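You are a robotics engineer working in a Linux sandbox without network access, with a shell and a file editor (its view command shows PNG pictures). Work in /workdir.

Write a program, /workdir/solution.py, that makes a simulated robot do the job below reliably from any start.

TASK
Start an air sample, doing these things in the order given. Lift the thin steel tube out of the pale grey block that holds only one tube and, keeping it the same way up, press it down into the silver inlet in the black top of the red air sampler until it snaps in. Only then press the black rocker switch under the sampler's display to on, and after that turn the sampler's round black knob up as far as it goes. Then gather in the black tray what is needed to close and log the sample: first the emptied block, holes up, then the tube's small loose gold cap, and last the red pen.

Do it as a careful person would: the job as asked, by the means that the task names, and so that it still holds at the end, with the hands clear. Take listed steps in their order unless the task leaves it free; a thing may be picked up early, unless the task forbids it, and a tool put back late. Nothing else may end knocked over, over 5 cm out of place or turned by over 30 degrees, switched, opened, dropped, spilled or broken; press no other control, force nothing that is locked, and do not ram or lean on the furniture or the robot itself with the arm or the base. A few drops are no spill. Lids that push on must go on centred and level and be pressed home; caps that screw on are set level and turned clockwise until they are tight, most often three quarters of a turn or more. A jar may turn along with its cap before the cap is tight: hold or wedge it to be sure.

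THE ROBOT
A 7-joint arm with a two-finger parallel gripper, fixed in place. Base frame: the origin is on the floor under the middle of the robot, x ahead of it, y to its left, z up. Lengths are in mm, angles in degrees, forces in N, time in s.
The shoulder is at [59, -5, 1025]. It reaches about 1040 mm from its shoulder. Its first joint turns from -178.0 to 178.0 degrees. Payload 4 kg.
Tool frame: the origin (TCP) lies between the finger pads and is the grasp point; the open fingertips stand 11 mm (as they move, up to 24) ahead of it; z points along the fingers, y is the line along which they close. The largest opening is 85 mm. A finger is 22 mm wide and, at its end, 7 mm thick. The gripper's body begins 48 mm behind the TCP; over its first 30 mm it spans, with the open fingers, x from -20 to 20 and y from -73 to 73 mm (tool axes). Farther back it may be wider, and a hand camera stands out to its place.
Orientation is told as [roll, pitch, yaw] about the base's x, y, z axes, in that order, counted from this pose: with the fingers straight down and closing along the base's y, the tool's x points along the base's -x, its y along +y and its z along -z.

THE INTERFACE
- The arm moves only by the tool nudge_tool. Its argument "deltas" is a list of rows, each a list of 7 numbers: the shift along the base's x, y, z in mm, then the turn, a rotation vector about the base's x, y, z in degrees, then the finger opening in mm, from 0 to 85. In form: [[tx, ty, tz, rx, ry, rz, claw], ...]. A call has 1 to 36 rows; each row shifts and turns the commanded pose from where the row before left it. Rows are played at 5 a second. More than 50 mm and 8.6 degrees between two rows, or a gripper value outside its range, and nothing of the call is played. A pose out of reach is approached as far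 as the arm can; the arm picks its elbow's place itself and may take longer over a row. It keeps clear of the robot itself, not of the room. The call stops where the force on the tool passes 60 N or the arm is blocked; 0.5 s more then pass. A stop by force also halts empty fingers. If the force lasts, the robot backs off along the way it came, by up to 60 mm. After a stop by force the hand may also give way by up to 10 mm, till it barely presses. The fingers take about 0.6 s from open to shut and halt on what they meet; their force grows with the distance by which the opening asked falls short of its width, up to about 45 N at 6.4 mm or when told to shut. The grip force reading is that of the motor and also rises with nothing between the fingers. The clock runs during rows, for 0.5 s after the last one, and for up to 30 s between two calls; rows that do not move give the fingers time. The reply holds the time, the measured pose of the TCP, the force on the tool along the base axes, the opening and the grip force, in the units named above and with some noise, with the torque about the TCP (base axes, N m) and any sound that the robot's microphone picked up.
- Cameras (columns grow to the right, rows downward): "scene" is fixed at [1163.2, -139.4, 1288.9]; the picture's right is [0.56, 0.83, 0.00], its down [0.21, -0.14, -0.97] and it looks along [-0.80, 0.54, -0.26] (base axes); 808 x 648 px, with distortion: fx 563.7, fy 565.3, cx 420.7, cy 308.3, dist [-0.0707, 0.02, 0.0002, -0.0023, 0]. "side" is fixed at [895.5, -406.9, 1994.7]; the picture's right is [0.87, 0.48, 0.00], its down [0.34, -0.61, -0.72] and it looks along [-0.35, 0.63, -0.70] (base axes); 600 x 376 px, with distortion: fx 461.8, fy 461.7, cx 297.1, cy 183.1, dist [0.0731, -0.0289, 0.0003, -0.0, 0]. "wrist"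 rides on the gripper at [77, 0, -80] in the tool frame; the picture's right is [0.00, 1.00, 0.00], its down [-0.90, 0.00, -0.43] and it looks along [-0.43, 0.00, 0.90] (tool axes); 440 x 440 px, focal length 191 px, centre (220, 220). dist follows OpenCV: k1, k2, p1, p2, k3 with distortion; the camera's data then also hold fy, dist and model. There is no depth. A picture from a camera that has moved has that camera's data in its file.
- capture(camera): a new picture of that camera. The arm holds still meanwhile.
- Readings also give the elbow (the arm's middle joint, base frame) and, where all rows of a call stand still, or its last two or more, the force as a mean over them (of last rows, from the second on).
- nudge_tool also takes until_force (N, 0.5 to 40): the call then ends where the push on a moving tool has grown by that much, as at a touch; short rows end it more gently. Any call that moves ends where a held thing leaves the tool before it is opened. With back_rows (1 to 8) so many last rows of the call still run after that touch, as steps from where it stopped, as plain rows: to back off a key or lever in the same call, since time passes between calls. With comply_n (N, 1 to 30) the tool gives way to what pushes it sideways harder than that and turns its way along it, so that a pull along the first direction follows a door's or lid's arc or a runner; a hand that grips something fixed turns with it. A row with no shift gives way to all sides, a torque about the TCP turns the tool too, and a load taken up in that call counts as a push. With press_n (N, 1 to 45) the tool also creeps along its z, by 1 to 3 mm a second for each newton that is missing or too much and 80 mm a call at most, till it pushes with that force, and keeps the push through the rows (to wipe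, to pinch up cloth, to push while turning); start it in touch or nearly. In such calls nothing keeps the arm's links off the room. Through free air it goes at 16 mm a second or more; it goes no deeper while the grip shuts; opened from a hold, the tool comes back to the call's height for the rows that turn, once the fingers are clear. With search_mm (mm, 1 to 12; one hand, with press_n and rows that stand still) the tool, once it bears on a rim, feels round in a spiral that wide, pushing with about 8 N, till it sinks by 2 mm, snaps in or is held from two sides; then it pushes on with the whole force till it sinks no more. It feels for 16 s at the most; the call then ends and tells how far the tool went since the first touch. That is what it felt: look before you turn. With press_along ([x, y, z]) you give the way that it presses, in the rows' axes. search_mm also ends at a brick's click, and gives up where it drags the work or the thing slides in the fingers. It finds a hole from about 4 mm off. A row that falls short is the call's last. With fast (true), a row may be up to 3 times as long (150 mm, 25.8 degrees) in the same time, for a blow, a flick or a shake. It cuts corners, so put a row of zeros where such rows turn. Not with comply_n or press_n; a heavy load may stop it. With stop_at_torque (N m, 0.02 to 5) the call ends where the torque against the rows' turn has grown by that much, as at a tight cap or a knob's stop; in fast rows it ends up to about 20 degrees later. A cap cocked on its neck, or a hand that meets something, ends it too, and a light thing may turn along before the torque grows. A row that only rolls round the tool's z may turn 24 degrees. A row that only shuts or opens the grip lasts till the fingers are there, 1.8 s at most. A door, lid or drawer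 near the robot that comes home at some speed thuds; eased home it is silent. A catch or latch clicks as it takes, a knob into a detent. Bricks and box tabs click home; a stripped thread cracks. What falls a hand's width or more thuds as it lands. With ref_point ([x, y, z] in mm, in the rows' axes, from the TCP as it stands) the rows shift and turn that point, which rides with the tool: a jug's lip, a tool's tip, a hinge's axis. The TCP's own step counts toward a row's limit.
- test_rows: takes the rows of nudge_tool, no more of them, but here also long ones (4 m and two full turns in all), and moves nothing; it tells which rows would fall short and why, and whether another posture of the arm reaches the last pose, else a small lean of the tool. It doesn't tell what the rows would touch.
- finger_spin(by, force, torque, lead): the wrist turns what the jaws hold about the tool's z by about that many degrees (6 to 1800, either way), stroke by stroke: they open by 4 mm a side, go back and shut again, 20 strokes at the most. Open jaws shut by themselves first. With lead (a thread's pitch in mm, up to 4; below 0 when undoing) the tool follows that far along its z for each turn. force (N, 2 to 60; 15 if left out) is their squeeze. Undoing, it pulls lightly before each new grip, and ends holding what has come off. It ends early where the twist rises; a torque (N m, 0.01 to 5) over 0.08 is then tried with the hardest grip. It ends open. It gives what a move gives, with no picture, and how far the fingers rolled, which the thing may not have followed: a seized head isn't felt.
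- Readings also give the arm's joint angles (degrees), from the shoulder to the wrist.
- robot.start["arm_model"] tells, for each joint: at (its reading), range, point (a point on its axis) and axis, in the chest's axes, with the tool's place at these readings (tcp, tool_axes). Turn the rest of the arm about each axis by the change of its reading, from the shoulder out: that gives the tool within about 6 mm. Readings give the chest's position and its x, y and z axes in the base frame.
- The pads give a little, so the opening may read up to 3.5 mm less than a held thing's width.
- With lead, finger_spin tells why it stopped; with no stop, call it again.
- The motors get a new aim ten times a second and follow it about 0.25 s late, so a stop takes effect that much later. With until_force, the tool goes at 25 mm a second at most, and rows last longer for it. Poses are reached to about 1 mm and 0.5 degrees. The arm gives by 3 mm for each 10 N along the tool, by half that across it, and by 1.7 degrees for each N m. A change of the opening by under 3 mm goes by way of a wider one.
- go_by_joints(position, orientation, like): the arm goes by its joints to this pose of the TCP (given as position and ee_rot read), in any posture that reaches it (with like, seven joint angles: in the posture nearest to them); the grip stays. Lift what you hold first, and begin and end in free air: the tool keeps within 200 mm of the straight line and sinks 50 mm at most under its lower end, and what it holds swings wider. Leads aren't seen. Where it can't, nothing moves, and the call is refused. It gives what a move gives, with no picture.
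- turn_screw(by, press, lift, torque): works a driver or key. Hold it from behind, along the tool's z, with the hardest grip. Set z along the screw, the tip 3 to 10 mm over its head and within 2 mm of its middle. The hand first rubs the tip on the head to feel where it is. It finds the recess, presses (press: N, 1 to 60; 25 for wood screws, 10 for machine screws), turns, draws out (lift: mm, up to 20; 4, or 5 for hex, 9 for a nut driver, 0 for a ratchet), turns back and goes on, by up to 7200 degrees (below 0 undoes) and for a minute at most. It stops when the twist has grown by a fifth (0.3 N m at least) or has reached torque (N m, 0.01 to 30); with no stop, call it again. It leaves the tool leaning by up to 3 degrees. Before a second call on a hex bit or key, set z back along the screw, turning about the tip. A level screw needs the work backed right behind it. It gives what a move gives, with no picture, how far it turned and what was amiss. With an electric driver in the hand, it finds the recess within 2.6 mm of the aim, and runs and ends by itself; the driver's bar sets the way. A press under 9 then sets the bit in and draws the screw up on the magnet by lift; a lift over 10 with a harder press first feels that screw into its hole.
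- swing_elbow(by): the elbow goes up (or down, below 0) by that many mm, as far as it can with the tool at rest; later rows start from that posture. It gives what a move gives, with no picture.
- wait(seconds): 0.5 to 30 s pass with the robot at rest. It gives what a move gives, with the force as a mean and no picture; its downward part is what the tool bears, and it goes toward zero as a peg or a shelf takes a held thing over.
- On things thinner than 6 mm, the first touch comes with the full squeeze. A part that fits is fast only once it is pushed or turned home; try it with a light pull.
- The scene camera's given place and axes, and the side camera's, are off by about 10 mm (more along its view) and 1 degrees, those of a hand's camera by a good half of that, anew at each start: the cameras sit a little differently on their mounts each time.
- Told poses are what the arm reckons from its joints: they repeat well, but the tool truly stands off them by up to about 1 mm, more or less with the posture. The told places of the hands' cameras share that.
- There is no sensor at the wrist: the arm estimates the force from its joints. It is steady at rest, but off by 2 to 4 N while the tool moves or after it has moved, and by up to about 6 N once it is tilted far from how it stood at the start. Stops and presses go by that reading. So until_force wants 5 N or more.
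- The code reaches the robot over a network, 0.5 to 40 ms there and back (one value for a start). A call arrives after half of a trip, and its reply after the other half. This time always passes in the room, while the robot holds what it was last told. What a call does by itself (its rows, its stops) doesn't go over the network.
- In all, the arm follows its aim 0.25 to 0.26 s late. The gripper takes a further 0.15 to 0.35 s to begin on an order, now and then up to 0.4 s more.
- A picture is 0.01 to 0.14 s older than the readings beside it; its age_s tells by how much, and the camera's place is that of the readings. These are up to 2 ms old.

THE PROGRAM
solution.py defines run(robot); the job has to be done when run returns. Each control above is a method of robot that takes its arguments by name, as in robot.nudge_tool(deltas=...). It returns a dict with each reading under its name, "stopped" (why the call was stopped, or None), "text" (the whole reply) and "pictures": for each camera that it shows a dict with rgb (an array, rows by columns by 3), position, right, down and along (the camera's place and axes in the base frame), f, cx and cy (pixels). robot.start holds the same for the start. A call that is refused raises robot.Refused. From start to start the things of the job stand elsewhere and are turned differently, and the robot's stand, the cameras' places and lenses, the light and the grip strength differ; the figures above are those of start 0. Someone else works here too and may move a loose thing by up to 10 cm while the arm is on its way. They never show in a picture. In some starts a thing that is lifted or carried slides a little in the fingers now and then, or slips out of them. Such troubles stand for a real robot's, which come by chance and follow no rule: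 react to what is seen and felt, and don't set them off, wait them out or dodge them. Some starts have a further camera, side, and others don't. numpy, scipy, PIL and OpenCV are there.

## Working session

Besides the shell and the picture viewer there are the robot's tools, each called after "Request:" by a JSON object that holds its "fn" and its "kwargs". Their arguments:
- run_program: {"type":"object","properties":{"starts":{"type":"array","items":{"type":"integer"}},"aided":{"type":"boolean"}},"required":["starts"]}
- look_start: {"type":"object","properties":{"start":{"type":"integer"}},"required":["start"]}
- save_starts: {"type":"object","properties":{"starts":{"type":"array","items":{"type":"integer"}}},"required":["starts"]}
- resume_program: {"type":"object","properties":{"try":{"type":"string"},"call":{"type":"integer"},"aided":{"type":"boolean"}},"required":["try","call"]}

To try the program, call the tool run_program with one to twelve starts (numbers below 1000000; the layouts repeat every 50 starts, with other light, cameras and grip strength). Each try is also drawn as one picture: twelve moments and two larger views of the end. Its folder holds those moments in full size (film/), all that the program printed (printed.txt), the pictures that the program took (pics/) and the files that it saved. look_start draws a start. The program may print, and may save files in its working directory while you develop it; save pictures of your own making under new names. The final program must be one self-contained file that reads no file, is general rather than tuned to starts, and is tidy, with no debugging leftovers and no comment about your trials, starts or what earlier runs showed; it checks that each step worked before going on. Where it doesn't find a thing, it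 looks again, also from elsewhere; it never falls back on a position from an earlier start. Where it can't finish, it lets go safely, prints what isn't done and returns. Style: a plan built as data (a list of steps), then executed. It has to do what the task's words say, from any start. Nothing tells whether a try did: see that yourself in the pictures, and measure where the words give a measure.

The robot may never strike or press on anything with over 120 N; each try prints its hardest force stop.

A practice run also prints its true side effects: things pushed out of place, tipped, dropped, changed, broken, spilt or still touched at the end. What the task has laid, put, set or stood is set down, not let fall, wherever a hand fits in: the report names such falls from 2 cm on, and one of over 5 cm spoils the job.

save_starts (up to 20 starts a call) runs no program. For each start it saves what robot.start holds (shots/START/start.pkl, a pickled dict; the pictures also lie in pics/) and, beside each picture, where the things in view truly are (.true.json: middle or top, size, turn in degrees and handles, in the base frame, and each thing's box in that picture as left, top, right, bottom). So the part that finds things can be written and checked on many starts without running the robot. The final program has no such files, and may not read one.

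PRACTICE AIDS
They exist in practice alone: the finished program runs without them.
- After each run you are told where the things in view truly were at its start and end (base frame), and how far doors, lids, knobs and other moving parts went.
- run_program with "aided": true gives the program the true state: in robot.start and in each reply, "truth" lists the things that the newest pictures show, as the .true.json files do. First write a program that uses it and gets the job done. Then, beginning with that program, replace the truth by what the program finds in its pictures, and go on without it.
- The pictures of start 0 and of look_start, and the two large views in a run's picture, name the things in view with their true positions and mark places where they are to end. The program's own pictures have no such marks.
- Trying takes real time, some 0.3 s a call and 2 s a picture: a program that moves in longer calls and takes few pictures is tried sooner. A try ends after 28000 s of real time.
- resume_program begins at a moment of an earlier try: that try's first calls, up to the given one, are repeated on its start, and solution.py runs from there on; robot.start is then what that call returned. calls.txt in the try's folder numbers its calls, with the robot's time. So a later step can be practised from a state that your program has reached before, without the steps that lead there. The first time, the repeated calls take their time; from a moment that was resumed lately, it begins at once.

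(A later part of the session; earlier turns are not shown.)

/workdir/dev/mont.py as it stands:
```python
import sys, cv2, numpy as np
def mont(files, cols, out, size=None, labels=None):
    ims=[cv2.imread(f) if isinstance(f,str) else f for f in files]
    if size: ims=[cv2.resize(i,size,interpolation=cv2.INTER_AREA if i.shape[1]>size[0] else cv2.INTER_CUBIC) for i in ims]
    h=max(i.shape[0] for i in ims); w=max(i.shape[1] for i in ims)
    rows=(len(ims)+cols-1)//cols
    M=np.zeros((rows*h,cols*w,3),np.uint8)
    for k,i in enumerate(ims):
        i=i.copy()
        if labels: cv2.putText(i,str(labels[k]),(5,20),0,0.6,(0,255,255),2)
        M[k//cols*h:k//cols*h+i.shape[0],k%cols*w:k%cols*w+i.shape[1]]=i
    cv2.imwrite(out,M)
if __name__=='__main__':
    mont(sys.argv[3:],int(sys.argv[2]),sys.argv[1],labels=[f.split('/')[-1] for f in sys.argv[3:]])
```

```bash
cd /workdir && cat parts/30_find.py parts/40_room.py parts/50_arm.py
```

```text
# ---------------------------------------------------------------- the things, and finding them

BENCH = 852.0
SAMPLER_HALF = np.array([99.2, 69.7])
SAMPLER_CORNER = 24.0
INLET = np.array([0.0, 0.0, 346.0])
HOLE_PITCH = 42.0

# edges: rows of (point, along, toward the bright side, side from which it shows) in the thing's frame;
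# channel and contrast: the picture in which they show, and how strongly; cell and step: the scan's grid.
Shape = namedtuple("Shape", "edges channel contrast cell step period")


def edges_of(corners, spacing, margin=0.12, bright=1, seen_from=0, lean=0.0):
    """Edges of a level polygon, bright inside (1) or outside (-1), seen from within (-1), without (1) or above (0)."""
    point, along, inward = np.moveaxis(outline(corners, spacing, margin), 1, 0)
    return np.stack([point, along, bright * (inward + lean * Z), -seen_from * inward + (seen_from == 0) * Z], 1)


SHAPES = {
    "sampler": Shape(np.vstack([edges_of(rectangle(*SAMPLER_HALF, z), 20, 0.18, bright, 1, 3.0)
                                for z, bright in ((127.5, 1), (291.7, -1))]), "redness", 0.7, 8, 7.5, 180),
    "inlet": Shape(edges_of(hexagon(16.5, INLET[2]), 5, 0.3), "grey", 0.6, 2, 15, 60),
    "block": Shape(np.vstack([edges_of(rectangle(65, 21, 30), 14, seen_from=-1), edges_of(rectangle(65, 21, 0), 28, seen_from=1)]
                             + [edges_of(rectangle(6.3, 6.3, 30, x * HOLE_PITCH), 9, 0.35, -1) for x in (-1, 0, 1)]),
                   "grey", 0.5, 4, 6, 180),
    "cap": Shape(edges_of(hexagon(12, 12), 5, 0.3), "grey", 0.4, 2, 15, 60),
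    "far cap": Shape(edges_of(hexagon(12, 12), 5, 0.3), "goldness", 0.35, 3, 30, 60),
    "pen": Shape(edges_of(rectangle(40.9, 4.9, 6), 9, 0.2), "redness", 0.4, 3, 6, 180),
    "tray": Shape(np.vstack([edges_of(rectangle(127.5, 92.7, 50), 25, 0.2, -1, -1), edges_of(rectangle(126.5, 91.5, 0), 25, 0.2, -1, 1)]),
                  "grey", 0.4, 8, 6, 180),
}


def scan(views, shape, centre, span, count):
    """The poses within span of a centre at which the shape's edges stand out most in the views."""
    half, rim = int(span / shape.cell), int(np.linalg.norm(shape.edges[:, 0, :2], axis=1).max() / shape.cell) + 3
    steps = np.arange(-half - rim, half + rim + 1) * shape.cell
    grid = np.stack(np.meshgrid(steps + centre[0], steps + centre[1], [BENCH], indexing="ij"), -1)[:, :, 0]
    yaws = np.arange(0, shape.period, shape.step)
    total, number = np.zeros((2, len(yaws), 2 * half + 1, 2 * half + 1), np.float32)

    def window(level, offset):
        i, j = np.round(offset[:2] / shape.cell).astype(int) + rim
        return level[i:i + 2 * half + 1, j:j + 2 * half + 1]

    for view, z in itertools.product(views, np.unique(shape.edges[:, 0, 2])):
        pixels = view.project(grid + Z * z)
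        level, shown = sample(getattr(view, shape.channel), pixels), view.shows(pixels)
        scale = (sample(view.grey, pixels) + 6) * np.float32(shape.contrast / 2)
        to_eye = np.moveaxis(view.eye - window(grid, 0 * Z), -1, 0).astype(np.float32)
        for k, yaw in enumerate(yaws):
            for point, _, bright, facing in shape.edges[shape.edges[:, 0, 2] == z] @ turn(Z, yaw).T:
                light, dark = point + np.outer([1, -1], unit(flat(bright))) * shape.cell
                seen = window(shown, light) & window(shown, dark)
                if facing[2] == 0:
                    seen &= to_eye[0] * np.float32(facing[0]) + to_eye[1] * np.float32(facing[1]) > point @ facing
                rise = (window(level, light) - window(level, dark)) / (window(scale, light) + window(scale, dark))
                total[k] += np.clip(rise, -1, 1) * seen
                number[k] += seen
    total /= number + 0.3 * len(shape.edges)
    for _ in range(count):
        k, i, j = np.unravel_index(np.argmax(total), total.shape)
        yield np.r_[grid[i + rim, j + rim], yaws[k]]
        total[:, max(i - rim // 2, 0):i + rim // 2 + 1, max(j - rim // 2, 0):j + rim // 2 + 1] = -np.inf


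def fit(views, shape, first, level_known=True):
    """Draw a pose onto the edges in the views. Returns it, the share of its edges that match, and their number."""
    pose, firmness = first, np.array([0.02, 0.02, 30 if level_known else 0.1, 0.01])
    for reach in (1.3 * shape.cell, 0.6 * shape.cell, 0):
        traced, wanted = [], 0
        for view in views:
            edges = placed_edges(shape.edges, pose)
            pixels, normal, peak = view.trace(getattr(view, shape.channel), edges,
                                              max(1.5, round(reach * view.focal / np.linalg.norm(view.eye - edges[0, 0]))))
            seen = view.shows(pixels) & (np.sum(unit(view.eye - edges[:, 0]) * edges[:, 3], 1) > 0.02)
            found = seen & (peak > 0.15 * shape.contrast * (sample(view.grey, pixels) + 6))
            traced.append((view, shape.edges[found, 0], pixels[found], normal[found]))
            wanted += seen.sum()

        def errors(guess):
            return np.concatenate([np.sum((view.project(place(points, guess)) - pixels) * normal, 1)
                                   for view, points, pixels, normal in traced] + [(guess - first) * firmness])

        result = least_squares(errors, pose, loss="cauchy", f_scale=0.5 + reach / 8)
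        pose = result.x
    matched = np.sum(np.abs(result.fun[:-4]) < 1)
    return pose, matched / max(wanted, 1), matched


# ---------------------------------------------------------------- keeping clear

SHOULDER = np.array([60.0, 0.0, 1025.0])
UPPER_ARM, FOREARM, HAND = 420.8, 314.3, 309.4
BACK_LEG = 77.0

# part: (the thing it belongs to, upright prisms as (x, y, half x, half y, corner radius, bottom, top) in its frame)
SOLIDS = {
    "stand": ("robot", [(60, 0, 60, 60, 60, 700, 1075), (-58, 160, 30, 30, 30, 700, 1500), (-13, 177, 55, 95, 20, 1495, 1570)]),
    "body": ("sampler", [(0, 0, 99.2, 70.5, 24, 98, 340)]),
    "knob": ("sampler", [(40, -78, 17, 9, 0, 157, 191)]),
    "rocker": ("sampler", [(-50, -76, 12, 8, 0, 154, 194)]),
    "legs": ("sampler", [(*heading(BACK_LEG + third)[:2] * radius, 12, 12, 12, 82 - radius, 106 - radius)
                         for third in (0, 120, 240) for radius in (90, 68, 46)]),
    "tube": ("tube", [(0, 0, 6, 6, 6, 0, 95)]),
    "block": ("block", [(0, 0, 65, 21, 0, 0, 30)]),
    "cap": ("cap", [(0, 0, 6.5, 6.5, 6.5, 0, 12)]),
    "pen": ("pen", [(21.6, 0, 71, 6, 0, 0, 10)]),
    "tray": ("tray", [(0, side * 90, 128, 3, 0, 0, 50) for side in (-1, 1)] + [(side * 125, 0, 3, 93, 0, 0, 50) for side in (-1, 1)]),
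}
# How far round each thing the bench is taken to be free of other tall things.
ELBOW_ROOM = {"sampler": 300, "block": 190, "tray": 170, "cap": 130, "pen": 130, "tube": 130}

# A piece of a planned path: tool poses, the fingers' opening, the least clearance, the parts that may be
# touched, and points (tool frame) of what is held.
Stretch = namedtuple("Stretch", "poses opening margin touching load", defaults=(2.0, (), ()))
TRANSIT = 18.0


def box_points(box, spacing):
    """Points along the twelve edges of a box."""
    lines = [np.linspace(low, high, int(abs(high - low) / spacing) + 2) for low, high in np.transpose(box)]
    points = np.array(list(itertools.product(*lines)))
    return points[(np.isclose(points, box[0]) | np.isclose(points, box[1])).sum(1) >= 2]


def box_of(name):
    x, y, half_x, half_y, _, bottom, top = SOLIDS[name][1][0]
    return np.array([[x - half_x, y - half_y, bottom], [x + half_x, y + half_y, top]])


@functools.lru_cache(maxsize=None)
def hand_spheres(opening):
    """Spheres (x, y, z, radius) in the tool frame that stand for the hand, from the fingertips to the wrist."""
    boxes = [(box, spacing, 0) for box, spacing in zip(finger_boxes(opening), (9, 14, 18) * 2)] + [
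        ([[-53, -16, -126], [-30, 16, -88]], 20, 3), ([[62, -15, -122], [97, 15, -78]], 20, 3),
        ([[30, -45, -170], [78, 45, -142]], 25, 3)]
    spheres = [[*point, radius] for box, spacing, radius in boxes for point in box_points(box, spacing)]
    return np.array(spheres + [[0, 0, z, 42] for z in range(-120, -290, -24)] + [[0, 0, -HAND, 64]])


def elbow_place(wrist, swivel):
    """Where the elbow is for a place of the wrist, swung by an angle from its highest place."""
    distance = np.linalg.norm(wrist - SHOULDER, axis=-1, keepdims=True)
    out = (wrist - SHOULDER) / distance
    along = (UPPER_ARM ** 2 - FOREARM ** 2 + distance ** 2) / (2 * distance)
    up = unit(Z - out * out[..., 2:])
    aside = up * np.cos(np.radians(swivel)) + np.cross(out, up) * np.sin(np.radians(swivel))
    return SHOULDER + out * along + aside * np.sqrt(np.maximum(UPPER_ARM ** 2 - along ** 2, 1))


def ease(tool):
    """How far within the arm's reach tool poses are: 0 at the limit, 1 with room to spare."""
    wrist = tool.backed(HAND).at
    distance = np.linalg.norm(wrist - SHOULDER, axis=-1)
    straight = np.max([np.sum(unit(wrist - elbow_place(wrist, swivel)) * tool.axes[..., 2], -1) for swivel in (-35, 0, 35)], 0)
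    bend = np.degrees(np.arccos(np.clip(straight, -1, 1)))
    return np.minimum(np.min([(726 - distance) / 80, (distance - 255) / 60, (113 - bend) / 25], 0), 1)


class Room:
    """The poses of the things as last seen, and the free space between them."""

    def __init__(self, things=()):
        self.things = dict(things, robot=np.zeros(4))

    def free_space(self, points):
        """How deep points lie in the space that is near the robot, near a thing of the job or high above the bench."""
        def radius(centre):
            return np.hypot(points[..., 0] - centre[0], points[..., 1] - centre[1])

        depths = [(630 if "sampler" in self.things else 470) - radius(SHOULDER),
                  np.minimum(points[..., 2] - BENCH - 360, 790 - radius(SHOULDER))]
        depths += [ELBOW_ROOM[name] - radius(pose) for name, pose in self.things.items() if name in ELBOW_ROOM]
        return np.minimum(np.max(depths, 0), points[..., 2] - BENCH)

    def clearance(self, points, radii, touching=()):
        """The least gap between spheres and the room, for each set of them."""
        gaps = self.free_space(points)
        for part, (owner, prisms) in SOLIDS.items():
            if owner not in self.things or part in touching:
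                continue
            inside = local(points, self.things[owner])
            reach = max(np.hypot(x, y) + np.hypot(half_x, half_y) for x, y, half_x, half_y, *_ in prisms) + 30 + radii
            near = (np.hypot(inside[..., 0], inside[..., 1]) < reach) & (inside[..., 2] < max(p[-1] for p in prisms) + 30 + radii)
            xs, ys, zs = inside[near].T
            for x, y, half_x, half_y, corner, bottom, top in prisms:
                dx, dy = np.abs(xs - x) - half_x + corner, np.abs(ys - y) - half_y + corner
                level = np.hypot(np.maximum(dx, 0), np.maximum(dy, 0)) + np.minimum(np.maximum(dx, dy), 0) - corner
                upright = np.maximum(bottom - zs, zs - top)
                gap = np.hypot(np.maximum(level, 0), np.maximum(upright, 0)) + np.minimum(np.maximum(level, upright), 0)
                gaps[near] = np.minimum(gaps[near], gap)
        return (gaps - radii).min(-1)

    def hand_gaps(self, tool, stretch):
        spheres = hand_spheres(round(stretch.opening))
        if len(stretch.load):
            spheres = np.vstack([spheres, np.column_stack([stretch.load, np.zeros(len(stretch.load))])])
        return self.clearance(tool.carries(spheres[:, :3]), spheres[:, 3], stretch.touching)

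    def admits(self, start, stretches):
        """A quick test of a path with the hand alone."""
        paths = []
        for stretch in stretches:
            paths.append(glide([start, *stretch.poses], 20, 8))
            start = stretch.poses[-1]
        return (all(ease(path).min() > 0 for path in paths)
                and all(roomy(self.hand_gaps(path, stretch), stretch.margin) for path, stretch in zip(paths, stretches)))


def roomy(gaps, margin):
    """Whether a path keeps its margin; it may begin and end closer to things, if it gets clear of them."""
    ramp = 1.5 * np.arange(len(gaps)) - 1
    wanted = np.min([np.full(len(gaps), margin), gaps[0] + ramp, max(gaps[-1], min(margin, 6) + 1) + ramp[::-1]], 0)
    return bool(np.all(gaps >= wanted))


# ---------------------------------------------------------------- the arm

class Chain:
    """The arm's kinematics, to rehearse moves before they are made."""

    def __init__(self, start):
        model, chest = start["arm_model"], np.array(start["chest position"])
        self.rest, self.limits = np.array(model["at"]), np.array(model["range"]) + [3, -3]
        self.pivots, self.hinges = np.array(model["point"]) + chest, unit(model["axis"])
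        self.tool = Tool(np.array(model["tcp"]) + chest, Rotation.from_matrix(np.transpose(model["tool_axes"])).as_matrix())
        self.cross = np.cross(np.eye(3), self.hinges[:, None])

    def forward(self, joints):
        """The tool's pose, and the joints' pivots and hinges, for one posture or a stack of them."""
        angles = np.radians(joints - self.rest)[..., None, None]
        steps = np.eye(3) + np.sin(angles) * self.cross + (1 - np.cos(angles)) * (self.cross @ self.cross)
        links = np.diff(np.vstack([self.pivots, self.tool.at]), axis=0)
        turned = np.stack(list(itertools.accumulate(np.moveaxis(steps, -3, 0), np.matmul)), -3)
        spans = (turned @ links[..., None])[..., 0]
        ends = self.pivots[0] + np.cumsum(spans, -2)
        return Tool(ends[..., -1, :], turned[..., -1, :, :] @ self.tool.axes), ends - spans, (turned @ self.hinges[..., None])[..., 0]

    def follow(self, joints, path, rounds=2):
        """The postures along a stack of tool poses, with the least joint motion, or None where the arm can't follow."""
        postures = []
        for at, axes in zip(*path):
            before = joints
            for _ in range(rounds):
                tool, pivots, hinges = self.forward(joints)
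                error = np.r_[(at - tool.at) / 1000, np.cross(tool.axes.T, axes.T).sum(0) / 2]
                jacobian = np.hstack([np.cross(hinges, tool.at - pivots) / 1000, hinges])
                joints = joints + np.degrees(jacobian @ np.linalg.solve(jacobian.T @ jacobian + 1e-5 * np.eye(6), error))
            beyond = np.maximum(self.limits[:, 0] - joints, joints - self.limits[:, 1])
            nearing = np.abs(joints - self.limits.mean(1)) > np.abs(before - self.limits.mean(1)) + 0.5
            if np.abs(error).max() > 0.004 or np.abs(joints - before).max() > 15 or np.any((beyond > 3) | (beyond > 0) & nearing):
                return None
            postures.append(joints)
        return np.array(postures)

    def postures(self, tool):
        """Postures that put the tool at a pose, those with a high elbow first."""
        def variants(axes):
            first, middle, last = Rotation.from_matrix(axes).as_euler("ZYZ", degrees=True)
            return wrap(np.array([[first, middle, last], [first + 180, -middle, last + 180]]))

        wrist = tool.backed(HAND).at
        for swivel in (0, 20, -20, 40, -40):
            elbow = elbow_place(wrist, swivel)
            upper, fore = unit(elbow - SHOULDER), unit(wrist - elbow)
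            hinge = unit(np.cross(upper, fore))
            shoulder = min(variants(np.column_stack([np.cross(hinge, upper), hinge, upper])), key=lambda angles: abs(angles[2]))
            wrists = variants(np.array([np.cross(hinge, fore), hinge, fore]) @ tool.axes @ turn(Z, 180))
            for angles in sorted(wrists, key=lambda angles: abs(angles[0]) + abs(angles[2])):
                guess = np.r_[shoulder * [1, 1, -1], np.degrees(np.arccos(upper @ fore)), angles * [-1, 1, -1]]
                found = self.follow(guess, Tool(tool.at[None], tool.axes[None]), 4)
                if found is not None and self.allows(found[0]):
                    yield found[0]

    def allows(self, joints):
        return np.all((joints > self.limits[:, 0]) & (joints < self.limits[:, 1]))

    def gaps(self, room, postures, stretch):
        """The clearance of the hand and of the links in each posture."""
        tool, pivots, _ = self.forward(postures)
        shares = np.linspace(0.45, 2, 12)[:, None]
        shoulder, elbow, wrist = (pivots[:, None, joint] for joint in (1, 3, 5))
        links = shoulder + np.minimum(shares, 1) * (elbow - shoulder) + np.maximum(shares - 1, 0) * (wrist - elbow)
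        return np.minimum(room.hand_gaps(tool, stretch), room.clearance(links, 55.0))

    def rehearse(self, room, joints, stretches):
        """The posture at the end of a path, or None if the arm can't follow it or comes too close to something."""
        for stretch in stretches:
            postures = self.follow(joints, glide([self.forward(joints)[0], *stretch.poses], 14, 4))
            if postures is None or not roomy(self.gaps(room, postures, stretch), stretch.margin):
                return None
            joints = postures[-1]
        return joints

    def route(self, room, start, goal, opening, random):
        """Postures through which the joints can go straight from one posture to another, or None."""
        stretch = Stretch((), opening)

        def clear(a, b):
            return roomy(self.gaps(room, np.linspace(a, b, int(np.abs((b - a) * [3, 3, 2, 2, 1, 1, 0.5]).max() / 4) + 2), stretch), TRANSIT)

        if clear(start, goal):
            return [goal]
        trees = [[[start]], [[goal]]]
        for side in [0, 1] * 70:
            branch = trees[side][random.integers(len(trees[side])) * random.integers(2)]
            via = branch[-1] + random.normal([0, -18, 0, -5, 0, 0, 0], [12, 12, 8, 15, 15, 20, 10])
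            if not (self.allows(via) and self.gaps(room, via[None], stretch)[0] > TRANSIT and clear(branch[-1], via)):
                continue
            trees[side].append(branch + [via])
            for other in trees[1 - side][:-4:-1]:
                if clear(via, other[-1]):
                    whole = branch + [via] + other[::-1]
                    return (whole[::-1] if side else whole)[1:]
        return None


class Arm:
    """The robot's arm, with the pose that it was last told and its last readings."""

    def __init__(self, robot, room):
        self.robot, self.room, self.chain = robot, room, Chain(robot.start)
        self.random = np.random.default_rng(0)
        self.opening, self.sounds = 85.0, []
        self.note(robot.start)
        self.told = self.tool

    def note(self, reply):
        self.tool = Tool(np.array(reply["position"], float),
                         Rotation.from_euler("xyz", reply["ee_rot"], degrees=True).as_matrix() @ FINGERS_DOWN)
        self.joints, self.width, self.stopped = np.array(reply["joint angles"], float), reply["width"], reply["stopped"]
        self.sounds += [line for line in reply["text"].splitlines() if line.startswith("heard")]

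    def heard(self, sound):
        return any(sound in line for line in self.sounds)

    def rows(self, poses, step, angle):
        path = glide([self.told, *poses], step, angle)
        shifts, spins = np.diff(path.at, axis=0), twist(path.axes[:-1], path.axes[1:])
        return np.column_stack([shifts, spins, np.full(len(shifts), self.opening)]).tolist()

    def move(self, *poses, step=35, angle=7, **limits):
        """Move through poses. With a limit on force or torque, tell whether that ended the move."""
        rows = self.rows(poses, step, angle)
        for first in range(0, len(rows), 36):
            self.note(self.robot.nudge_tool(deltas=rows[first:first + 36], **limits))
            if self.stopped:
                break
        short = np.linalg.norm(self.tool.at - poses[-1].at) > 10 or np.linalg.norm(twist(self.tool.axes, poses[-1].axes)) > 6
        self.told = self.tool if self.stopped or short else poses[-1]
        if limits and self.stopped and "as was asked" in self.stopped:
            return True
        if self.stopped or short:
            raise Trouble(self.stopped or "the arm fell short of its goal")
        return False

    def grip(self, opening):
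        """Open or shut the fingers, and return the width at which they halt."""
        self.opening = float(opening)
        self.note(self.robot.nudge_tool(deltas=[[0, 0, 0, 0, 0, 0, self.opening]] * 2))
        if self.stopped:
            self.told = self.tool
        return self.width

    def can(self, stretches, joints=None):
        return self.chain.rehearse(self.room, self.joints if joints is None else joints, stretches) is not None

    def in_reach(self, poses):
        rows = self.rows(poses, 1000, 60)
        return len(rows) > 36 or "fall short" not in self.robot.test_rows(deltas=rows)["text"]

    def swing(self, route):
        """Go by the joints through postures, in pieces so short that the way between them is known."""
        for goal in route:
            pieces = int(np.abs(goal - self.joints)[:6].max() / 45) + 1
            for joints in np.linspace(self.joints, goal, pieces + 1)[1:]:
                tool = self.chain.forward(joints)[0]
                angles = Rotation.from_matrix(tool.axes @ FINGERS_DOWN).as_euler("xyz", degrees=True)
                try:
                    self.note(self.robot.go_by_joints(position=tool.at.tolist(), orientation=angles.tolist(), like=joints.tolist()))
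                except self.robot.Refused:
                    return False
                self.told = self.tool if self.stopped else tool
                if self.stopped:
                    raise Trouble(self.stopped)
                if np.abs(self.joints - joints).max() > 20:
                    return False
        return True

    def go(self, start, stretches=()):
        """Take the empty hand to a pose, in a posture from which it can follow a path. Tell whether it got there."""
        transit = Stretch([start], self.opening, TRANSIT)
        if not self.room.admits(start, [transit, *stretches]) or self.room.hand_gaps(start, transit) < 8:
            return False
        if self.can([transit, *stretches]) and self.in_reach([start]):
            self.move(start)
            if self.can(stretches):
                return True
        usable = (joints for joints in self.chain.postures(start)
                  if self.chain.gaps(self.room, joints[None], transit)[0] > 8 and self.can(stretches, joints))
        for joints in itertools.islice(usable, 3):
            route = self.chain.route(self.room, self.joints, joints, self.opening, self.random)
            if route and self.swing(route) and self.can(stretches):
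                return True
        return False
```

```bash
cd /workdir && cat dev/lib.py dev/lay.py dev/base.py dev/t12.py
```

```text
import glob, pickle, sys, time
for f in sorted(glob.glob('/workdir/parts/[0-9]*.py')): exec(compile(open(f).read(),f,'exec'))
sys.path.insert(0,'/workdir/dev')
from mont import mont
import lay
np.set_printoptions(precision=2,suppress=True,linewidth=170)
def load(run): return pickle.load(open('/workdir/runs/'+run+'/log.pkl','rb'))
def views_of(run,mount=np.zeros(6)):
    return {t:View(r['pictures'][c],r['arm']['width'],mount) for t,c,r in load(run) if c=='wrist'}
def tri(obs):
    A=np.zeros((3,3)); b=np.zeros(3)
    for v,uv in obs:
        d=v.rays(np.array(uv,float)); Q=np.eye(3)-np.outer(d,d); A+=Q; b+=Q@v.eye
    P=np.linalg.solve(A,b); return P,[np.round(v.project(P)-uv,1) for v,uv in obs]
def bgr(v,g=0.75,s=1): 
    im=np.ascontiguousarray((255*(v.colour[...,::-1]/255)**g).astype(np.uint8))
    return im if s==1 else cv2.resize(im,None,fx=s,fy=s,interpolation=cv2.INTER_CUBIC)
def dots(im,uv,c=(0,255,0),s=1,r=1):
    for p in np.reshape(uv,(-1,2)):
        if np.abs(p).max()<5000: cv2.circle(im,(int((p[0]*s-.5)*8),int((p[1]*s-.5)*8)),int(r*8),c,-1,cv2.LINE_AA,3)
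S7=[1,3,4,8,10,12,18,22,25,32,34,38]
import json, glob, numpy as np
def layout(i):
    th={}
    for f in glob.glob(f'/workdir/shots/{i}/pics/*.true.json'):
        for t in json.load(open(f))['things']:
            if 'centre' in t: th[t['name']]=t
    return th
def sampler_pose(th):
    s=th['air sampler']; a=np.radians(s['yaw']); c=np.array(s['centre'])+15.3*np.array([np.sin(a),-np.cos(a),0]); return np.array([c[0],c[1],852,s['yaw']])
import numpy as np, cv2, pickle, time
from scipy.spatial.transform import Rotation as Rot
R0 = np.diag([-1.0, 1.0, -1.0])
Z = np.array([0, 0, 1.0])
def unit(v):
    v = np.asarray(v, float); return v / np.linalg.norm(v)
def rz(a): return Rot.from_euler('z', a, degrees=True).as_matrix()
def rv(axis, a): return Rot.from_rotvec(unit(axis) * a, degrees=True).as_matrix()
def down(yaw): return rz(yaw) @ R0
def frame(z, x):
    z = unit(z); x = unit(x - np.dot(x, z) * z); return np.column_stack([x, np.cross(z, x), z])
class Arm:
    def __init__(s, robot):
        s.r = robot; s.grip = 85.0; s.take(robot.start); s.log=[]
    def take(s, rep):
        s.rep = rep
        s.p = np.array(rep['position'], float)
        s.R = Rot.from_euler('xyz', rep['ee_rot'], degrees=True).as_matrix() @ R0
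        s.q = np.array(rep['joint angles'])
        return rep
    def show(s, tag=''):
        r = s.rep
        print(tag, r['t'], 'p', r['position'], 'F', r['ft_force'], 'T', r['torque'], 'w', r['width'], r['grasp_force'], r['stopped'] or '')
        extra = [l for l in r['text'].split('\n') if l.split(':')[0] not in ('t','position','ee_rot','ft_force','torque','width','grasp_force','joint angles','elbow','chest position','chest axes') and not l.startswith('joints allow')]
        if extra: print('    ', extra)
    def rows(s, p, R=None, step=40, astep=8, grip=None):
        if grip is not None: s.grip = grip
        d = np.asarray(p, float) - s.p
        w = np.zeros(3) if R is None else Rot.from_matrix(R @ s.R.T).as_rotvec(degrees=True)
        n = max(1, int(np.ceil(max(np.linalg.norm(d) / step, np.linalg.norm(w) / astep))))
        return [[*map(float, d / n), *map(float, w / n), float(s.grip)]] * n
    def move(s, p, R=None, step=40, astep=8, grip=None, **kw):
        rows = s.rows(p, R, step, astep, grip)
        for i in range(0, len(rows), 36):
            s.take(s.r.nudge_tool(deltas=rows[i:i + 36], **kw))
            if s.rep['stopped']: break
        return s.rep
    def hand(s, w, n=1):
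        s.grip = w
        return s.take(s.r.nudge_tool(deltas=[[0, 0, 0, 0, 0, 0, float(w)]] * n))
    def joints(s, p, R, like=None):
        e = Rot.from_matrix(R @ R0.T).as_euler('xyz', degrees=True)
        kw = {} if like is None else dict(like=[float(x) for x in like])
        return s.take(s.r.go_by_joints(position=[float(x) for x in p], orientation=[float(x) for x in e], **kw))
    def snap(s, tag, cam='wrist'):
        rep = dict(s.r.capture(camera=cam)); rep['arm'] = {k: v for k, v in s.rep.items() if k != 'pictures'}
        s.log.append((tag, cam, rep))
        pickle.dump(s.log, open('log.pkl', 'wb'))
        return rep['pictures'][cam]
def truth(rep):
    return {t['name']: t for t in rep.get('truth', []) if 'centre' in t}
def Ry(a): return Rot.from_euler('y', a, degrees=True).as_matrix()
SH = np.array([60., 0, 1025]); L1, L2, L3 = 420.8, 314.3, 309.4
LIM = np.array([[-175, 175], [-126, 126], [-175, 175], [2, 145], [-175, 175], [-117, 117], [-175, 175.]])
def wrap(a): return (np.asarray(a) + 180) % 360 - 180
def ik(p, R, swivel=0.0, flip=1):
    W = p - R[:, 2] * L3; d = W - SH; D = np.linalg.norm(d); u = d / D
    c4 = (D * D - L1 * L1 - L2 * L2) / (2 * L1 * L2)
    if abs(c4) > 1: return None
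    q4 = np.degrees(np.arccos(c4))
    a = (L1 * L1 - L2 * L2 + D * D) / (2 * D); h = np.sqrt(L1 * L1 - a * a)
    up = unit(Z - u * u[2]); E = SH + a * u + h * (rv(u, swivel) @ up)
    e = (E - SH) / L1; f = (W - E) / L2
    out = []
    for s2 in (1, -1):
        q1 = np.degrees(np.arctan2(s2 * e[1], s2 * e[0])); q2 = s2 * np.degrees(np.arccos(e[2]))
        A = rz(q1) @ Ry(q2); g = A.T @ f
        q3 = -np.degrees(np.arctan2(g[1], g[0]))
        A = A @ rz(-q3) @ Ry(q4)
        M = A.T @ R @ np.diag([-1., -1, 1])
        q6 = flip * np.degrees(np.arccos(np.clip(M[2, 2], -1, 1)))
        q5 = -np.degrees(np.arctan2(flip * M[1, 2], flip * M[0, 2]))
        q7 = -np.degrees(np.arctan2(flip * M[2, 1], -flip * M[2, 0]))
        out.append(wrap([q1, q2, q3, q4, q5, q6, q7]))
    return min(out, key=lambda q: abs(q[2]))
def aim(az, tilt, cam=1):
    d = np.array([np.cos(np.radians(az)), np.sin(np.radians(az)), 0]); t = np.radians(tilt)
    return frame(d * np.sin(t) - Z * np.cos(t), cam * (d * np.cos(t) + Z * np.sin(t)))
def azim(p): return np.degrees(np.arctan2(p[1] - SH[1], p[0] - SH[0]))
def polar(az, r, z): return np.array([SH[0] + r * np.cos(np.radians(az)), r * np.sin(np.radians(az)), z])
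exec(open('dev/lib.py').read())
M=pickle.load(open('dev/m7.pkl','rb'))
def true_pose(T,n):
    if n in('sampler','inlet'): return lay.sampler_pose(T)
    t=T[dict(block='tube block',cap='tube cap',pen='pen',tray='black tray')[n]]; return np.r_[t['centre'][:2],852,t['yaw']]
if __name__=='__main__':
 for n in sys.argv[1].split(','):
  sh=SHAPES[n]
  for s in S7:
    V=views_of(f'007_start{s}',M[s][1]); T=lay.layout(s); P=true_pose(T,n); out=f'{n} {s:2d}'
    near=dict(sampler=('s0','s1'),inlet=('s0',),block=('b0',),cap=('c0',),pen=('p0',),tray=('t0',))[n]
    for tags,c,span in ((('ov-5','ov35','ov70'),[450,200],520),(near,P+[30,-20,0,0],150)):
        vs=[V[k] for k in tags]; t=time.time()
        if n=='inlet' and span>200: continue
        sh=SHAPES['far cap' if n=='cap' and span>200 else n]; R=[fit(vs,sh,p) for p in scan(vs,sh,c,span,3)]
        e=(R[0][0]-P)[:3]@turn(Z,P[3])
        out+=f' | {e[0]:6.1f} {e[1]:6.1f} {wrap(R[0][0][3]-P[3],sh.period):5.1f} '+' '.join(f'{r[1]:.2f}/{r[2]:<3d}' for r in R)+f' {time.time()-t:.1f}s'
    print(out)
```

```bash
cd /workdir && cat dev/e5.py dev/e6.py; cat dev/showlog.py dev/multi.py dev/crop.py dev/mont.py; ls runs/009_start0 runs/009_start0/*/ | head -60; cat runs/009_start0/printed.txt | head -60
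```

```text
def run(robot):
    a = Arm(robot); T = truth(robot.start)
    S = np.array(T['air sampler']['centre'])
    n = -unit(T['flow knob']['axis']); ex = np.cross(Z, n)
    C = S + n * 15.3; C[2] = 852
    p, R = polar(0, 350, 1230), aim(0, 30)
    a.move(polar(azim(a.p), 310, 1140))
    a.joints(p, R, ik(p, R)); a.snap('h')
    az = np.degrees(np.arctan2(n[1], n[0])) - 13
    d = np.array([np.cos(np.radians(az)), np.sin(np.radians(az)), 0])
    G = C - d * 74 + Z * 26
    R = aim(az, 55)
    a.move(G - R[:, 2] * 90, R, grip=45); a.hand(45); a.snap('pre'); print(a.q)
    a.move(G, R, step=8, until_force=8); a.show('in'); a.snap('in')
    a.hand(0, 2); a.show('grip'); a.snap('grip')
    p0, R0_ = a.p.copy(), a.R.copy()
    for k in range(1, 7):
        Q = rz(-4 * k); p = C + Q @ (p0 - C) - n * 5 * k
        a.move(p, Q @ R0_, step=2.5, astep=1); a.show('drag'); a.snap('d%d' % k)
        print(truth(a.log[-1][2]).get('air sampler'))
    a.hand(45, 2); a.show('open')
    a.move(a.p - a.R[:, 2] * 90); a.snap('out'); print(truth(a.log[-1][2]).get('air sampler'))
def run(robot):
    a = Arm(robot); a.grip = 0
    p0 = a.p.copy(); side = a.R[:, 1]; last = p0.copy()
    for off in (9, 7, 5.5, 4.5, 3.5, 2.5, 1.5, 0):
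        p = p0 + side * off
        d = p - a.p
        a.take(robot.nudge_tool(deltas=[[*map(float, d), 0, 0, 0, 0]]))
        a.take(robot.nudge_tool(deltas=[[0, 0, -1.5, 0, 0, 0, 0]] * 14, until_force=7)); a.show('off %s' % off)
        print('  rel', (a.p - p0) @ side)
        a.snap('x'); print('  ', truth(a.log[-1][2]).get('sorbent tube'))
        if 'snap' in a.rep['text']: break
        a.take(robot.nudge_tool(deltas=[[0, 0, 8, 0, 0, 0, 0]]))
    a.take(robot.wait(seconds=1)); a.show('rest')
    a.take(robot.nudge_tool(deltas=[[0, 0, 1.0, 0, 0, 0, 0]] * 25, until_force=6)); a.show('pull')
    a.snap('x'); print('  ', truth(a.log[-1][2]).get('sorbent tube'), truth(a.log[-1][2]).get('air sampler'))
    a.take(robot.wait(seconds=1)); a.show('rest')
    a.hand(50); a.snap('x'); print('  ', truth(a.log[-1][2]).get('sorbent tube'))
import sys, pickle, cv2, numpy as np
sys.path.insert(0,'/workdir/dev')
from mont import mont
L=pickle.load(open(sys.argv[1]+'/log.pkl','rb'))
cols=int(sys.argv[2]); sz=int(sys.argv[3]); tags=sys.argv[4:]
sel=[(t,r['pictures'][c]['rgb'][...,::-1]) for t,c,r in L if (t in tags if tags else c=='wrist')]
mont([np.ascontiguousarray(i) for t,i in sel],cols,'/workdir/dev/a.png',(sz,sz) if sz else None,[t for t,i in sel])
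import sys, pickle, cv2, numpy as np, glob
sys.path.insert(0,'/workdir/dev')
from mont import mont
pre=sys.argv[1]; starts=sys.argv[2].split(','); tags=sys.argv[3].split(','); cols=int(sys.argv[4]); sz=int(sys.argv[5])
ims=[];lab=[]
for s in starts:
    L=pickle.load(open(f'/workdir/runs/{pre}_start{s}/log.pkl','rb')); D={t:r['pictures'][c]['rgb'][...,::-1] for t,c,r in L}
    for t in tags: ims.append(np.ascontiguousarray(D[t])); lab.append(f'{s} {t}')
mont(ims,cols,'/workdir/dev/a.png',(sz,sz),lab)
import sys, pickle, cv2, numpy as np
sys.path.insert(0,'/workdir/dev')
from mont import mont
L=pickle.load(open(sys.argv[1]+'/log.pkl','rb'))
D={t:r['pictures'][c]['rgb'][...,::-1] for t,c,r in L}
ims=[];lab=[]
for a in sys.argv[3:]:
    t,x,y,r=a.split(','); x,y,r=int(x),int(y),int(r)
    im=np.pad(D[t],((r,r),(r,r),(0,0)))[y:y+2*r,x:x+2*r]
    ims.append(cv2.resize((255*(im/255.)**0.7).astype(np.uint8),(400,400),interpolation=cv2.INTER_CUBIC)); lab.append(t)
mont(ims,int(sys.argv[2]),'/workdir/dev/a.png',None,lab)
import sys, cv2, numpy as np
def mont(files, cols, out, size=None, labels=None):
    ims=[cv2.imread(f) if isinstance(f,str) else f for f in files]
    if size: ims=[cv2.resize(i,size,interpolation=cv2.INTER_AREA if i.shape[1]>size[0] else cv2.INTER_CUBIC) for i in ims]
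    h=max(i.shape[0] for i in ims); w=max(i.shape[1] for i in ims)
    rows=(len(ims)+cols-1)//cols
    M=np.zeros((rows*h,cols*w,3),np.uint8)
    for k,i in enumerate(ims):
        i=i.copy()
        if labels: cv2.putText(i,str(labels[k]),(5,20),0,0.6,(0,255,255),2)
        M[k//cols*h:k//cols*h+i.shape[0],k%cols*w:k%cols*w+i.shape[1]]=i
    cv2.imwrite(out,M)
if __name__=='__main__':
    mont(sys.argv[3:],int(sys.argv[2]),sys.argv[1],labels=[f.split('/')[-1] for f in sys.argv[3:]])
runs/009_start0:
calls.txt
film
film.png
log.pkl
pics
printed.txt
solution.py

runs/009_start0/film/:
00_0s.png
01_9s.png
02_18s.png
03_24s.png
04_30s.png
05_35s.png
06_35s.png
07_43s.png
08_48s.png
09_53s.png
10_63s.png
11_66s.png

runs/009_start0/pics/:
028_wrist.json
028_wrist.png
033_wrist.json
033_wrist.png
037_wrist.json
037_wrist.png
042_wrist.json
042_wrist.png
047_wrist.json
047_wrist.png
051_wrist.json
051_wrist.png
054_wrist.json
054_wrist.png
off 9 38.2 p [538.6, 642.5, 1263.9] F [-0.2, -1.2, 4.0] T [-0.39, 0.23, 0.12] w 5.9 42.4 stopped in row 13: the force on the tool changed by as much as was asked; the commanded pose now lies on the row's line, as far along as the tool got
     ["stopped in row 13: the force on the tool changed by as much as was asked; the commanded pose now lies on the row's line, as far along as the tool got"]
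  rel 9.562715965947799
   {'name': 'sorbent tube', 'centre': [541.0, 647.0, 1245.0], 'size': [11.0, 10.0, 95.0], 'yaw': -118.0, 'tilt': 0, 'foot_top_z': [1198.0, 1293.0]}
off 7 42.6 p [537.9, 644.0, 1263.6] F [1.3, 0.0, 4.4] T [-0.44, 0.36, -0.13] w 5.9 42.8 stopped in row 12: the force on the tool changed by as much as was asked; the commanded pose now lies on the row's line, as far along as the tool got
     ["stopped in row 12: the force on the tool changed by as much as was asked; the commanded pose now lies on the row's line, as far along as the tool got"]
  rel 8.11612828253202
   {'name': 'sorbent tube', 'centre': [541.0, 649.0, 1245.0], 'size': [11.0, 10.0, 95.0], 'yaw': -117.0, 'tilt': 1, 'foot_top_z': [1198.0, 1293.0]}
off 5.5 47.1 p [535.6, 645.5, 1263.7] F [2.5, -2.3, 3.7] T [-0.42, 0.36, 0.65] w 5.9 42.9 stopped in row 12: the force on the tool changed by as much as was asked; the commanded pose now lies on the row's line, as far along as the tool got
     ["stopped in row 12: the force on the tool changed by as much as was asked; the commanded pose now lies on the row's line, as far along as the tool got"]
  rel 5.373473974403044
   {'name': 'sorbent tube', 'centre': [539.0, 650.0, 1246.0], 'size': [11.0, 10.0, 95.0], 'yaw': -117.0, 'tilt': 1, 'foot_top_z': [1198.0, 1293.0]}
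off 4.5 51.4 p [534.6, 646.0, 1263.8] F [1.5, -1.7, 4.5] T [-0.54, 0.27, 0.25] w 5.9 42.4 stopped in row 11: the force on the tool changed by as much as was asked; the commanded pose now lies on the row's line, as far along as the tool got
     ["stopped in row 11: the force on the tool changed by as much as was asked; the commanded pose now lies on the row's line, as far along as the tool got"]
  rel 4.270246155589353
   {'name': 'sorbent tube', 'centre': [538.0, 651.0, 1246.0], 'size': [11.0, 10.0, 95.0], 'yaw': -117.0, 'tilt': 1, 'foot_top_z': [1198.0, 1293.0]}
off 3.5 55.9 p [532.8, 647.4, 1264.2] F [-0.1, -0.1, 3.7] T [-0.4, 0.21, -0.01] w 5.9 42.7 stopped in row 12: the force on the tool changed by as much as was asked; the commanded pose now lies on the row's line, as far along as the tool got
     ['heard: snap', "stopped in row 12: the force on the tool changed by as much as was asked; the commanded pose now lies on the row's line, as far along as the tool got"]
  rel 1.9912499033567739
   {'name': 'sorbent tube', 'centre': [536.0, 652.0, 1246.0], 'size': [11.0, 10.0, 95.0], 'yaw': -117.0, 'tilt': 0, 'foot_top_z': [1198.0, 1293.0]}
rest 57.5 p [532.4, 647.5, 1264.4] F [-1.4, 0.8, 3.7] T [-0.31, 0.18, -0.07] w 5.9 42.8 
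     ['mean force: [-1.36, 0.57, 3.83]']
pull 63.0 p [534.3, 647.2, 1288.4] F [0.2, -0.4, 0.6] T [-0.22, -0.05, 0.01] w 5.9 42.8 
     ['heard: pop']
   {'name': 'sorbent tube', 'centre': [537.0, 652.0, 1270.0], 'size': [11.0, 10.0, 95.0], 'yaw': -117.0, 'tilt': 0, 'foot_top_z': [1223.0, 1318.0]} {'name': 'air sampler', 'centre': [541.0, 667.0, 1025.0], 'size': [198.0, 169.0, 346.0], 'yaw': -21.0, 'tilt': 0, 'foot_top_z': [852.0, 1198.0]}
rest 64.6 p [534.4, 647.1, 1288.2] F [0.3, -0.9, 1.3] T [-0.35, 0.04, 0.0] w 5.9 42.5 
     ['mean force: [0.04, -0.93, 1.36]']
   {'name': 'sorbent tube', 'centre': [537.0, 652.0, 1245.0], 'size': [11.0, 10.0, 95.0], 'yaw': -112.0, 'tilt': 0, 'foot_top_z': [1198.0, 1293.0]}
```

View /workdir/start0/pics/000_scene.png

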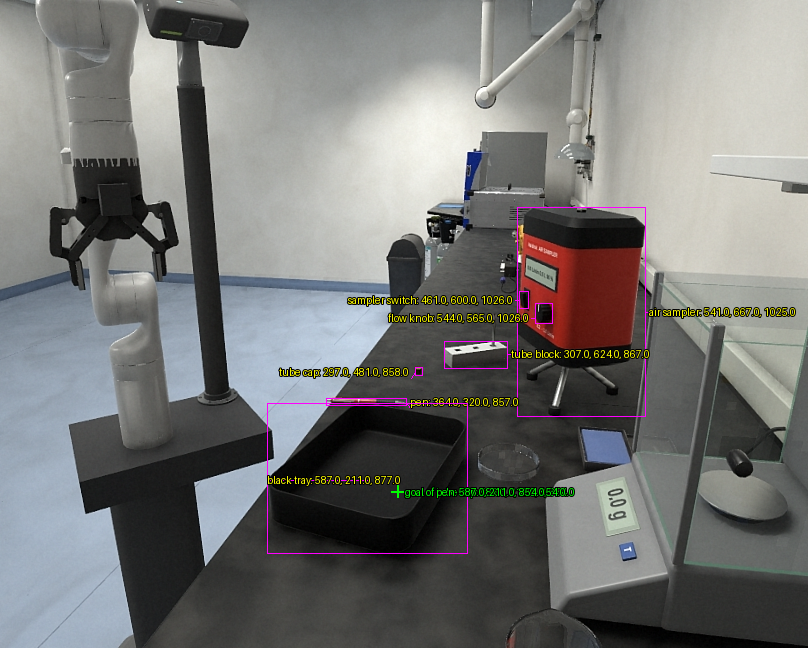

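```bash
cd /workdir && cat dev/e4.py; cat dev/t13.py; echo ------; cat dev/t14.py; echo -----; cat dev/t15.py; echo ----; cat dev/reach.py
```

```text
def run(robot):
    a = Arm(robot); T = truth(robot.start)
    a.move(polar(azim(a.p), 310, 1140))
    p, R = polar(-5, 330, 1280), aim(-5, 32)
    a.joints(p, R, ik(p, R)); print(a.q, a.rep['t'])
    for az in (-5, 35, 70):
        a.move(polar(az, 330, 1280), aim(az, 32)); a.hand(85); a.snap('ov%d' % az); T.update(truth(a.log[-1][2])); print(a.q)
    S = np.array(T['air sampler']['centre']); B = np.array(T['tube block']['centre'])
    C = np.array(T['tube cap']['centre']); P = np.array(T['pen']['centre']); Y = np.array(T['black tray']['centre'])
    az = azim(S); R = aim(az, 70); d = unit(R[:, 2] * [1, 1, 0]); top = np.array([S[0], S[1], 1300])
    a.move(top - d * 200, R); a.hand(85); a.snap('s0'); print(a.q)
    a.move(top - d * 100 + R[:, 1] * 60 - Z * 20, R); a.hand(85); a.snap('s1'); print(a.q)
    a.move(polar(az, 380, 1250), aim(az, 40))
    az = azim(B); R = aim(az, 50)
    a.move(polar(az, 380, 1200), aim(az, 40))
    a.move(B + Z * 15 - R[:, 2] * 150, R); a.hand(85); a.snap('b0'); print(a.q); a.show()
    for tag, Q, dist in (('c0', C, 130), ('p0', P, 150), ('t0', Y, 200)):
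        R = aim(azim(Q), 25)
        a.move(Q - R[:, 2] * dist - R[:, 0] * 30, R); a.hand(85); a.snap(tag); print(a.q); a.show()
exec(open('dev/t12.py').read().split('if __name__')[0])
# fit dimensions of tray, pen, inlet, cap
def dims(n,make,d0,tags,off=0):
    out=[]
    for s in S7:
        V=views_of(f'007_start{s}',M[s][1]); P=true_pose(lay.layout(s),n); P[:3]+=heading(P[3])*off
        if n in('inlet','cap'): P=fit([V[k] for k in tags],SHAPES[n],next(scan([V[k] for k in tags],SHAPES[n],P,10,1)))[0]
        x=np.r_[P[[0,1,3]],d0]; sh=SHAPES[n]
        for reach in (6,4,2,1.5) if n in('tray','pen') else (2,1.5):
            tr=[]
            for k in tags:
                v=V[k]; E=placed_edges(make(*x[3:]),np.r_[x[:2],852,x[2]]); px,nr,pk=v.trace(getattr(v,sh.channel),E,reach)
                tr.append((v,px,nr,v.shows(px)&(np.sum(unit(v.eye-E[:,0])*E[:,3],1)>0.02)&(pk>2)))
            f=lambda y:np.concatenate([np.sum((v.project(place(make(*y[3:])[:,0],np.r_[y[:2],852,y[2]]))-px)*nr,1)[ok] for v,px,nr,ok in tr]+[(y[3:]-d0)*0.01])
            r=least_squares(f,x,loss='cauchy',f_scale=.7); x=r.x
        out.append(np.r_[((np.r_[x[:2],852]-true_pose(lay.layout(s),n)[:3])@turn(Z,P[3]))[:2],x[3:],np.median(np.abs(r.fun))])
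    print(n,np.median(out,0),np.std(out,0))
def scaled(E,h0,h,z):
    E=E.copy(); E[:,0,:2]*=np.array(h)/h0; E[:,0,2]=z; return E
A=edges_of(rectangle(130,95,50),25,.2,-1,-1); B=edges_of(rectangle(130,95,0),25,.2,-1,1)
dims('tray',lambda a,b,c,d:np.vstack([scaled(A,[130,95],[a,b],50),scaled(B,[130,95],[c,d],0)]),np.array([130,95,130,95.]),('t0','ov35','ov-5','ov70','p0'))
C=edges_of(rectangle(34,4.6,6),9,.2)
dims('pen',lambda a,b:scaled(C,[34,4.6],[a,b],6),np.array([40,4.6]),('p0','c0'),-21)
D=edges_of(hexagon(18,346),5,.3)
dims('inlet',lambda a,z:scaled(D,[18,18],[a,a],z),np.array([18,346.]),('s0','s1'))
F=edges_of(hexagon(11,12),5,.3)
dims('cap',lambda a,z:scaled(F,[11,11],[a,a],z),np.array([11,12.]),('c0','p0'))
------
exec(open('dev/lib.py').read())
V=views_of('005_start0'); V.update({k+'_':v for k,v in views_of('004_start0').items()})
m=calibrate([v for k,v in V.items() if v.opening>84]); print(m)
for v in V.values(): v.remount(m); v.mask_hand()
vs=[V[k] for k in ('ov10_','ov45_','ov80_','f0_','f1_','f2_','s0','k0','k3','k6')]
P,sh,n=fit(vs,SHAPES['sampler'],np.array([535.4,652.5,852,-21])); print(P,sh,n)
ims=[]
for k,y in (('f1_',-69.7),('f1_',-87),('f2_',-69.7),('s0',-69.7),('k0',-69.7),('k6',-87)):
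    v=V[k]; xs=np.arange(-100,100,0.25); zs=np.arange(270,130,-0.25)
    G=np.stack(np.broadcast_arrays(xs[None],y,zs[:,None]),-1); uv=v.project(place(G,P)).astype(np.float32)-.5
    im=cv2.remap(bgr(v,0.6),uv[...,0],uv[...,1],cv2.INTER_CUBIC)
    for x in range(-100,100,20): cv2.line(im,((x+100)*4,0),((x+100)*4,15),(0,255,0)); cv2.putText(im,str(x),((x+100)*4,50),0,.4,(0,255,0))
    for z in range(130,270,20): cv2.line(im,(0,(270-z)*4),(15,(270-z)*4),(0,255,0)); cv2.putText(im,str(z),(18,(270-z)*4),0,.4,(0,255,0))
    ims.append(im)
mont(ims,2,'dev/a.png',labels=['f1','f1 -87','f2','s0','k0','k6 -87'])
pickle.dump((m,P),open('dev/s0.pkl','wb'))
-----
exec(open('dev/lib.py').read())
st=pickle.load(open('shots/1/start.pkl','rb')); ch=Chain(st); room=Room()
print(ch.forward(np.array(st['joint angles']))[0], st['position'], len(hand_spheres(85)))
T=Tool(np.array([400,200,1280.]),aim(30,32)); t=time.time()
for q in ch.postures(T): print(q, ch.forward(q)[0].at-T.at, ch.gaps(room,q[None],Stretch((),85)))
print(time.time()-t)
q=next(ch.postures(T)); t=time.time(); print(ch.rehearse(room,q,[Stretch([Tool(np.array([400,-50,1280.]),aim(-5,32))],85,18)]),time.time()-t)
L=load('007_start1'); A={t:r['arm'] for t,c,r in L}
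for a,b in (('ov-5','ov35'),('ov35','ov70'),('ov70','s0'),('s0','s1'),('b0','c0'),('c0','p0'),('p0','t0')):
    qa,qb=np.array(A[a]['joint angles']),np.array(A[b]['joint angles']); P=ch.follow(qa,glide([ch.forward(qa)[0],ch.forward(qb)[0]],14,4))
    print(a,b,qb,P[-1]-qb if P is not None else None, Room({'sampler':np.array([5000,0,0,0.])}).clearance(ch.forward(P)[1][:,3:6],55.).min())
----
exec(open('dev/vis0.py').read())
sys.path.insert(0,'dev'); from lay import *
SH=np.array([60.,0,1025]); L1,L2,L3=420.8,314.3,309.4
def box(lo,hi,sp=9):
    ax=[np.linspace(a,b,max(2,int((b-a)/sp)+2)) for a,b in zip(lo,hi)]; P=np.stack(np.meshgrid(*ax),-1).reshape(-1,3)
    return P[(np.isclose(P,lo)|np.isclose(P,hi)).sum(1)>=2]
def hand(w):
    t=fingertip(w); h=w/2
    half=[box([-11,h,t-38],[11,h+7,t],5),box([-14,h,t-55],[14,h+14,t-20]),box([-20,0,-105],[20,min(73,h+45),t-55])]
    half=np.vstack(half); ring=np.array([heading(a)*38 for a in range(0,360,20)])
    return np.vstack([half,half*[1,-1,1],box([-54,-17,-127],[-30,17,-86]),box([60,-16,-122],[98,16,-78]),box([30,-46,-172],[80,46,-140]),*[ring+Z*z for z in range(-100,-340,-20)]])
def body(P):
    q=np.abs(P[...,:2])-[75.2,45.7]; d=np.linalg.norm(np.maximum(q,0),axis=-1)+np.minimum(q.max(-1),0)-24
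    dz=np.abs(P[...,2]-219)-121
    b=np.hypot(np.maximum(d,0),np.maximum(dz,0))+np.minimum(np.maximum(d,dz),0)
    return np.minimum(b,P[...,2]-35)
def switch(P): return np.linalg.norm(np.maximum(np.abs(P-[-50,-70,174])-[12,11,17],0),axis=-1)
def reach(p,R):
    W=p-R[...,2]*L3; d=W-SH; D=np.linalg.norm(d,axis=-1,keepdims=True); u=d/D
    a=(L1**2-L2**2+D*D)/(2*D); h=np.sqrt(np.maximum(L1**2-a*a,0)); up=unit(Z-u*u[...,2:]); E=SH+a*u+h*up
    q6=np.degrees(np.arccos(np.sum(unit(W-E)*R[...,2],-1)))
    return D[...,0],q6
H=hand(50); n=-Y; K=np.array([40,-69.7,174])
TH=np.arange(-120,121,10); 
cands=[]
for b in range(-12,91,3):
  for cam in (1,-1):
    e=np.array([Z*np.cos(np.radians(t))+X*np.sin(np.radians(t)) for t in TH]); c,s=np.cos(np.radians(b)),np.sin(np.radians(b))
    z=-(e*c+n*s); x=cam*(n*c-e*s); R=np.stack([x,np.cross(z,x),z],-1)
    # lowest tip corner is 3.5 over the face, and past the knob's axis by 5 mm; for flat approaches keep 8 mm of overlap
    for h0 in (4,7,10):
        corner=K+n*h0-e*min(6,11*s+6*c if b>0 else 6) if b<45 else K+n*h0-e*0+(-(e*s-n*c)*0)
        out=n*c-e*s
        if b>=45: p=K+n*(h0+11*c)-z*fingertip(34)-e*3*c
        else: p=K+n*h0-e*(6-11*max(s,0)*.8)+out*11-z*fingertip(34)
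        P=p[:,None]+H@R.transpose(0,2,1); cl=np.minimum(body(P),switch(P)); far=H[:,2]<-30
        ok=(cl.min(1)>2.5)&(cl[:,far].min(1)>5)
        cands.append((b,cam,h0,p,R,ok))
def best(pose,Dmax=725,q6max=112,span=3):
    A=turn(Z,pose[3]); res=[]
    for b,cam,h0,p,R,ok in cands:
        D,q6=reach(place(p,pose),A@R); g=ok&(D<Dmax)&(q6<q6max)&(D>270)
        run=0;br=0;bi=0
        for i,v in enumerate(g):
            run=run+1 if v else 0
            if run>br: br,bi=run,i
        if br>span: res.append((br,b,cam,h0,TH[bi-br+1],TH[bi]))
    return res
if __name__=='__main__':
  for i in range(40):
    pose=sampler_pose(layout(i)); rad=pose[:3]-SH; gam=wrap(pose[3]-90-bearing(rad)); r=best(pose)
    s=''
    if not r:
        for lim in (1,2,3,4):
            o=[(dy,d) for dy in (-7*lim,0,7*lim) for d in (0,11*lim) if best(pose+np.r_[-unit(flat(rad))*d,dy])]
            if o: s=str(o); break
    print(i,int(gam),int(np.hypot(*rad[:2])),len(r),[tuple(map(int,x)) for x in sorted(r)[-2:]],s)
```

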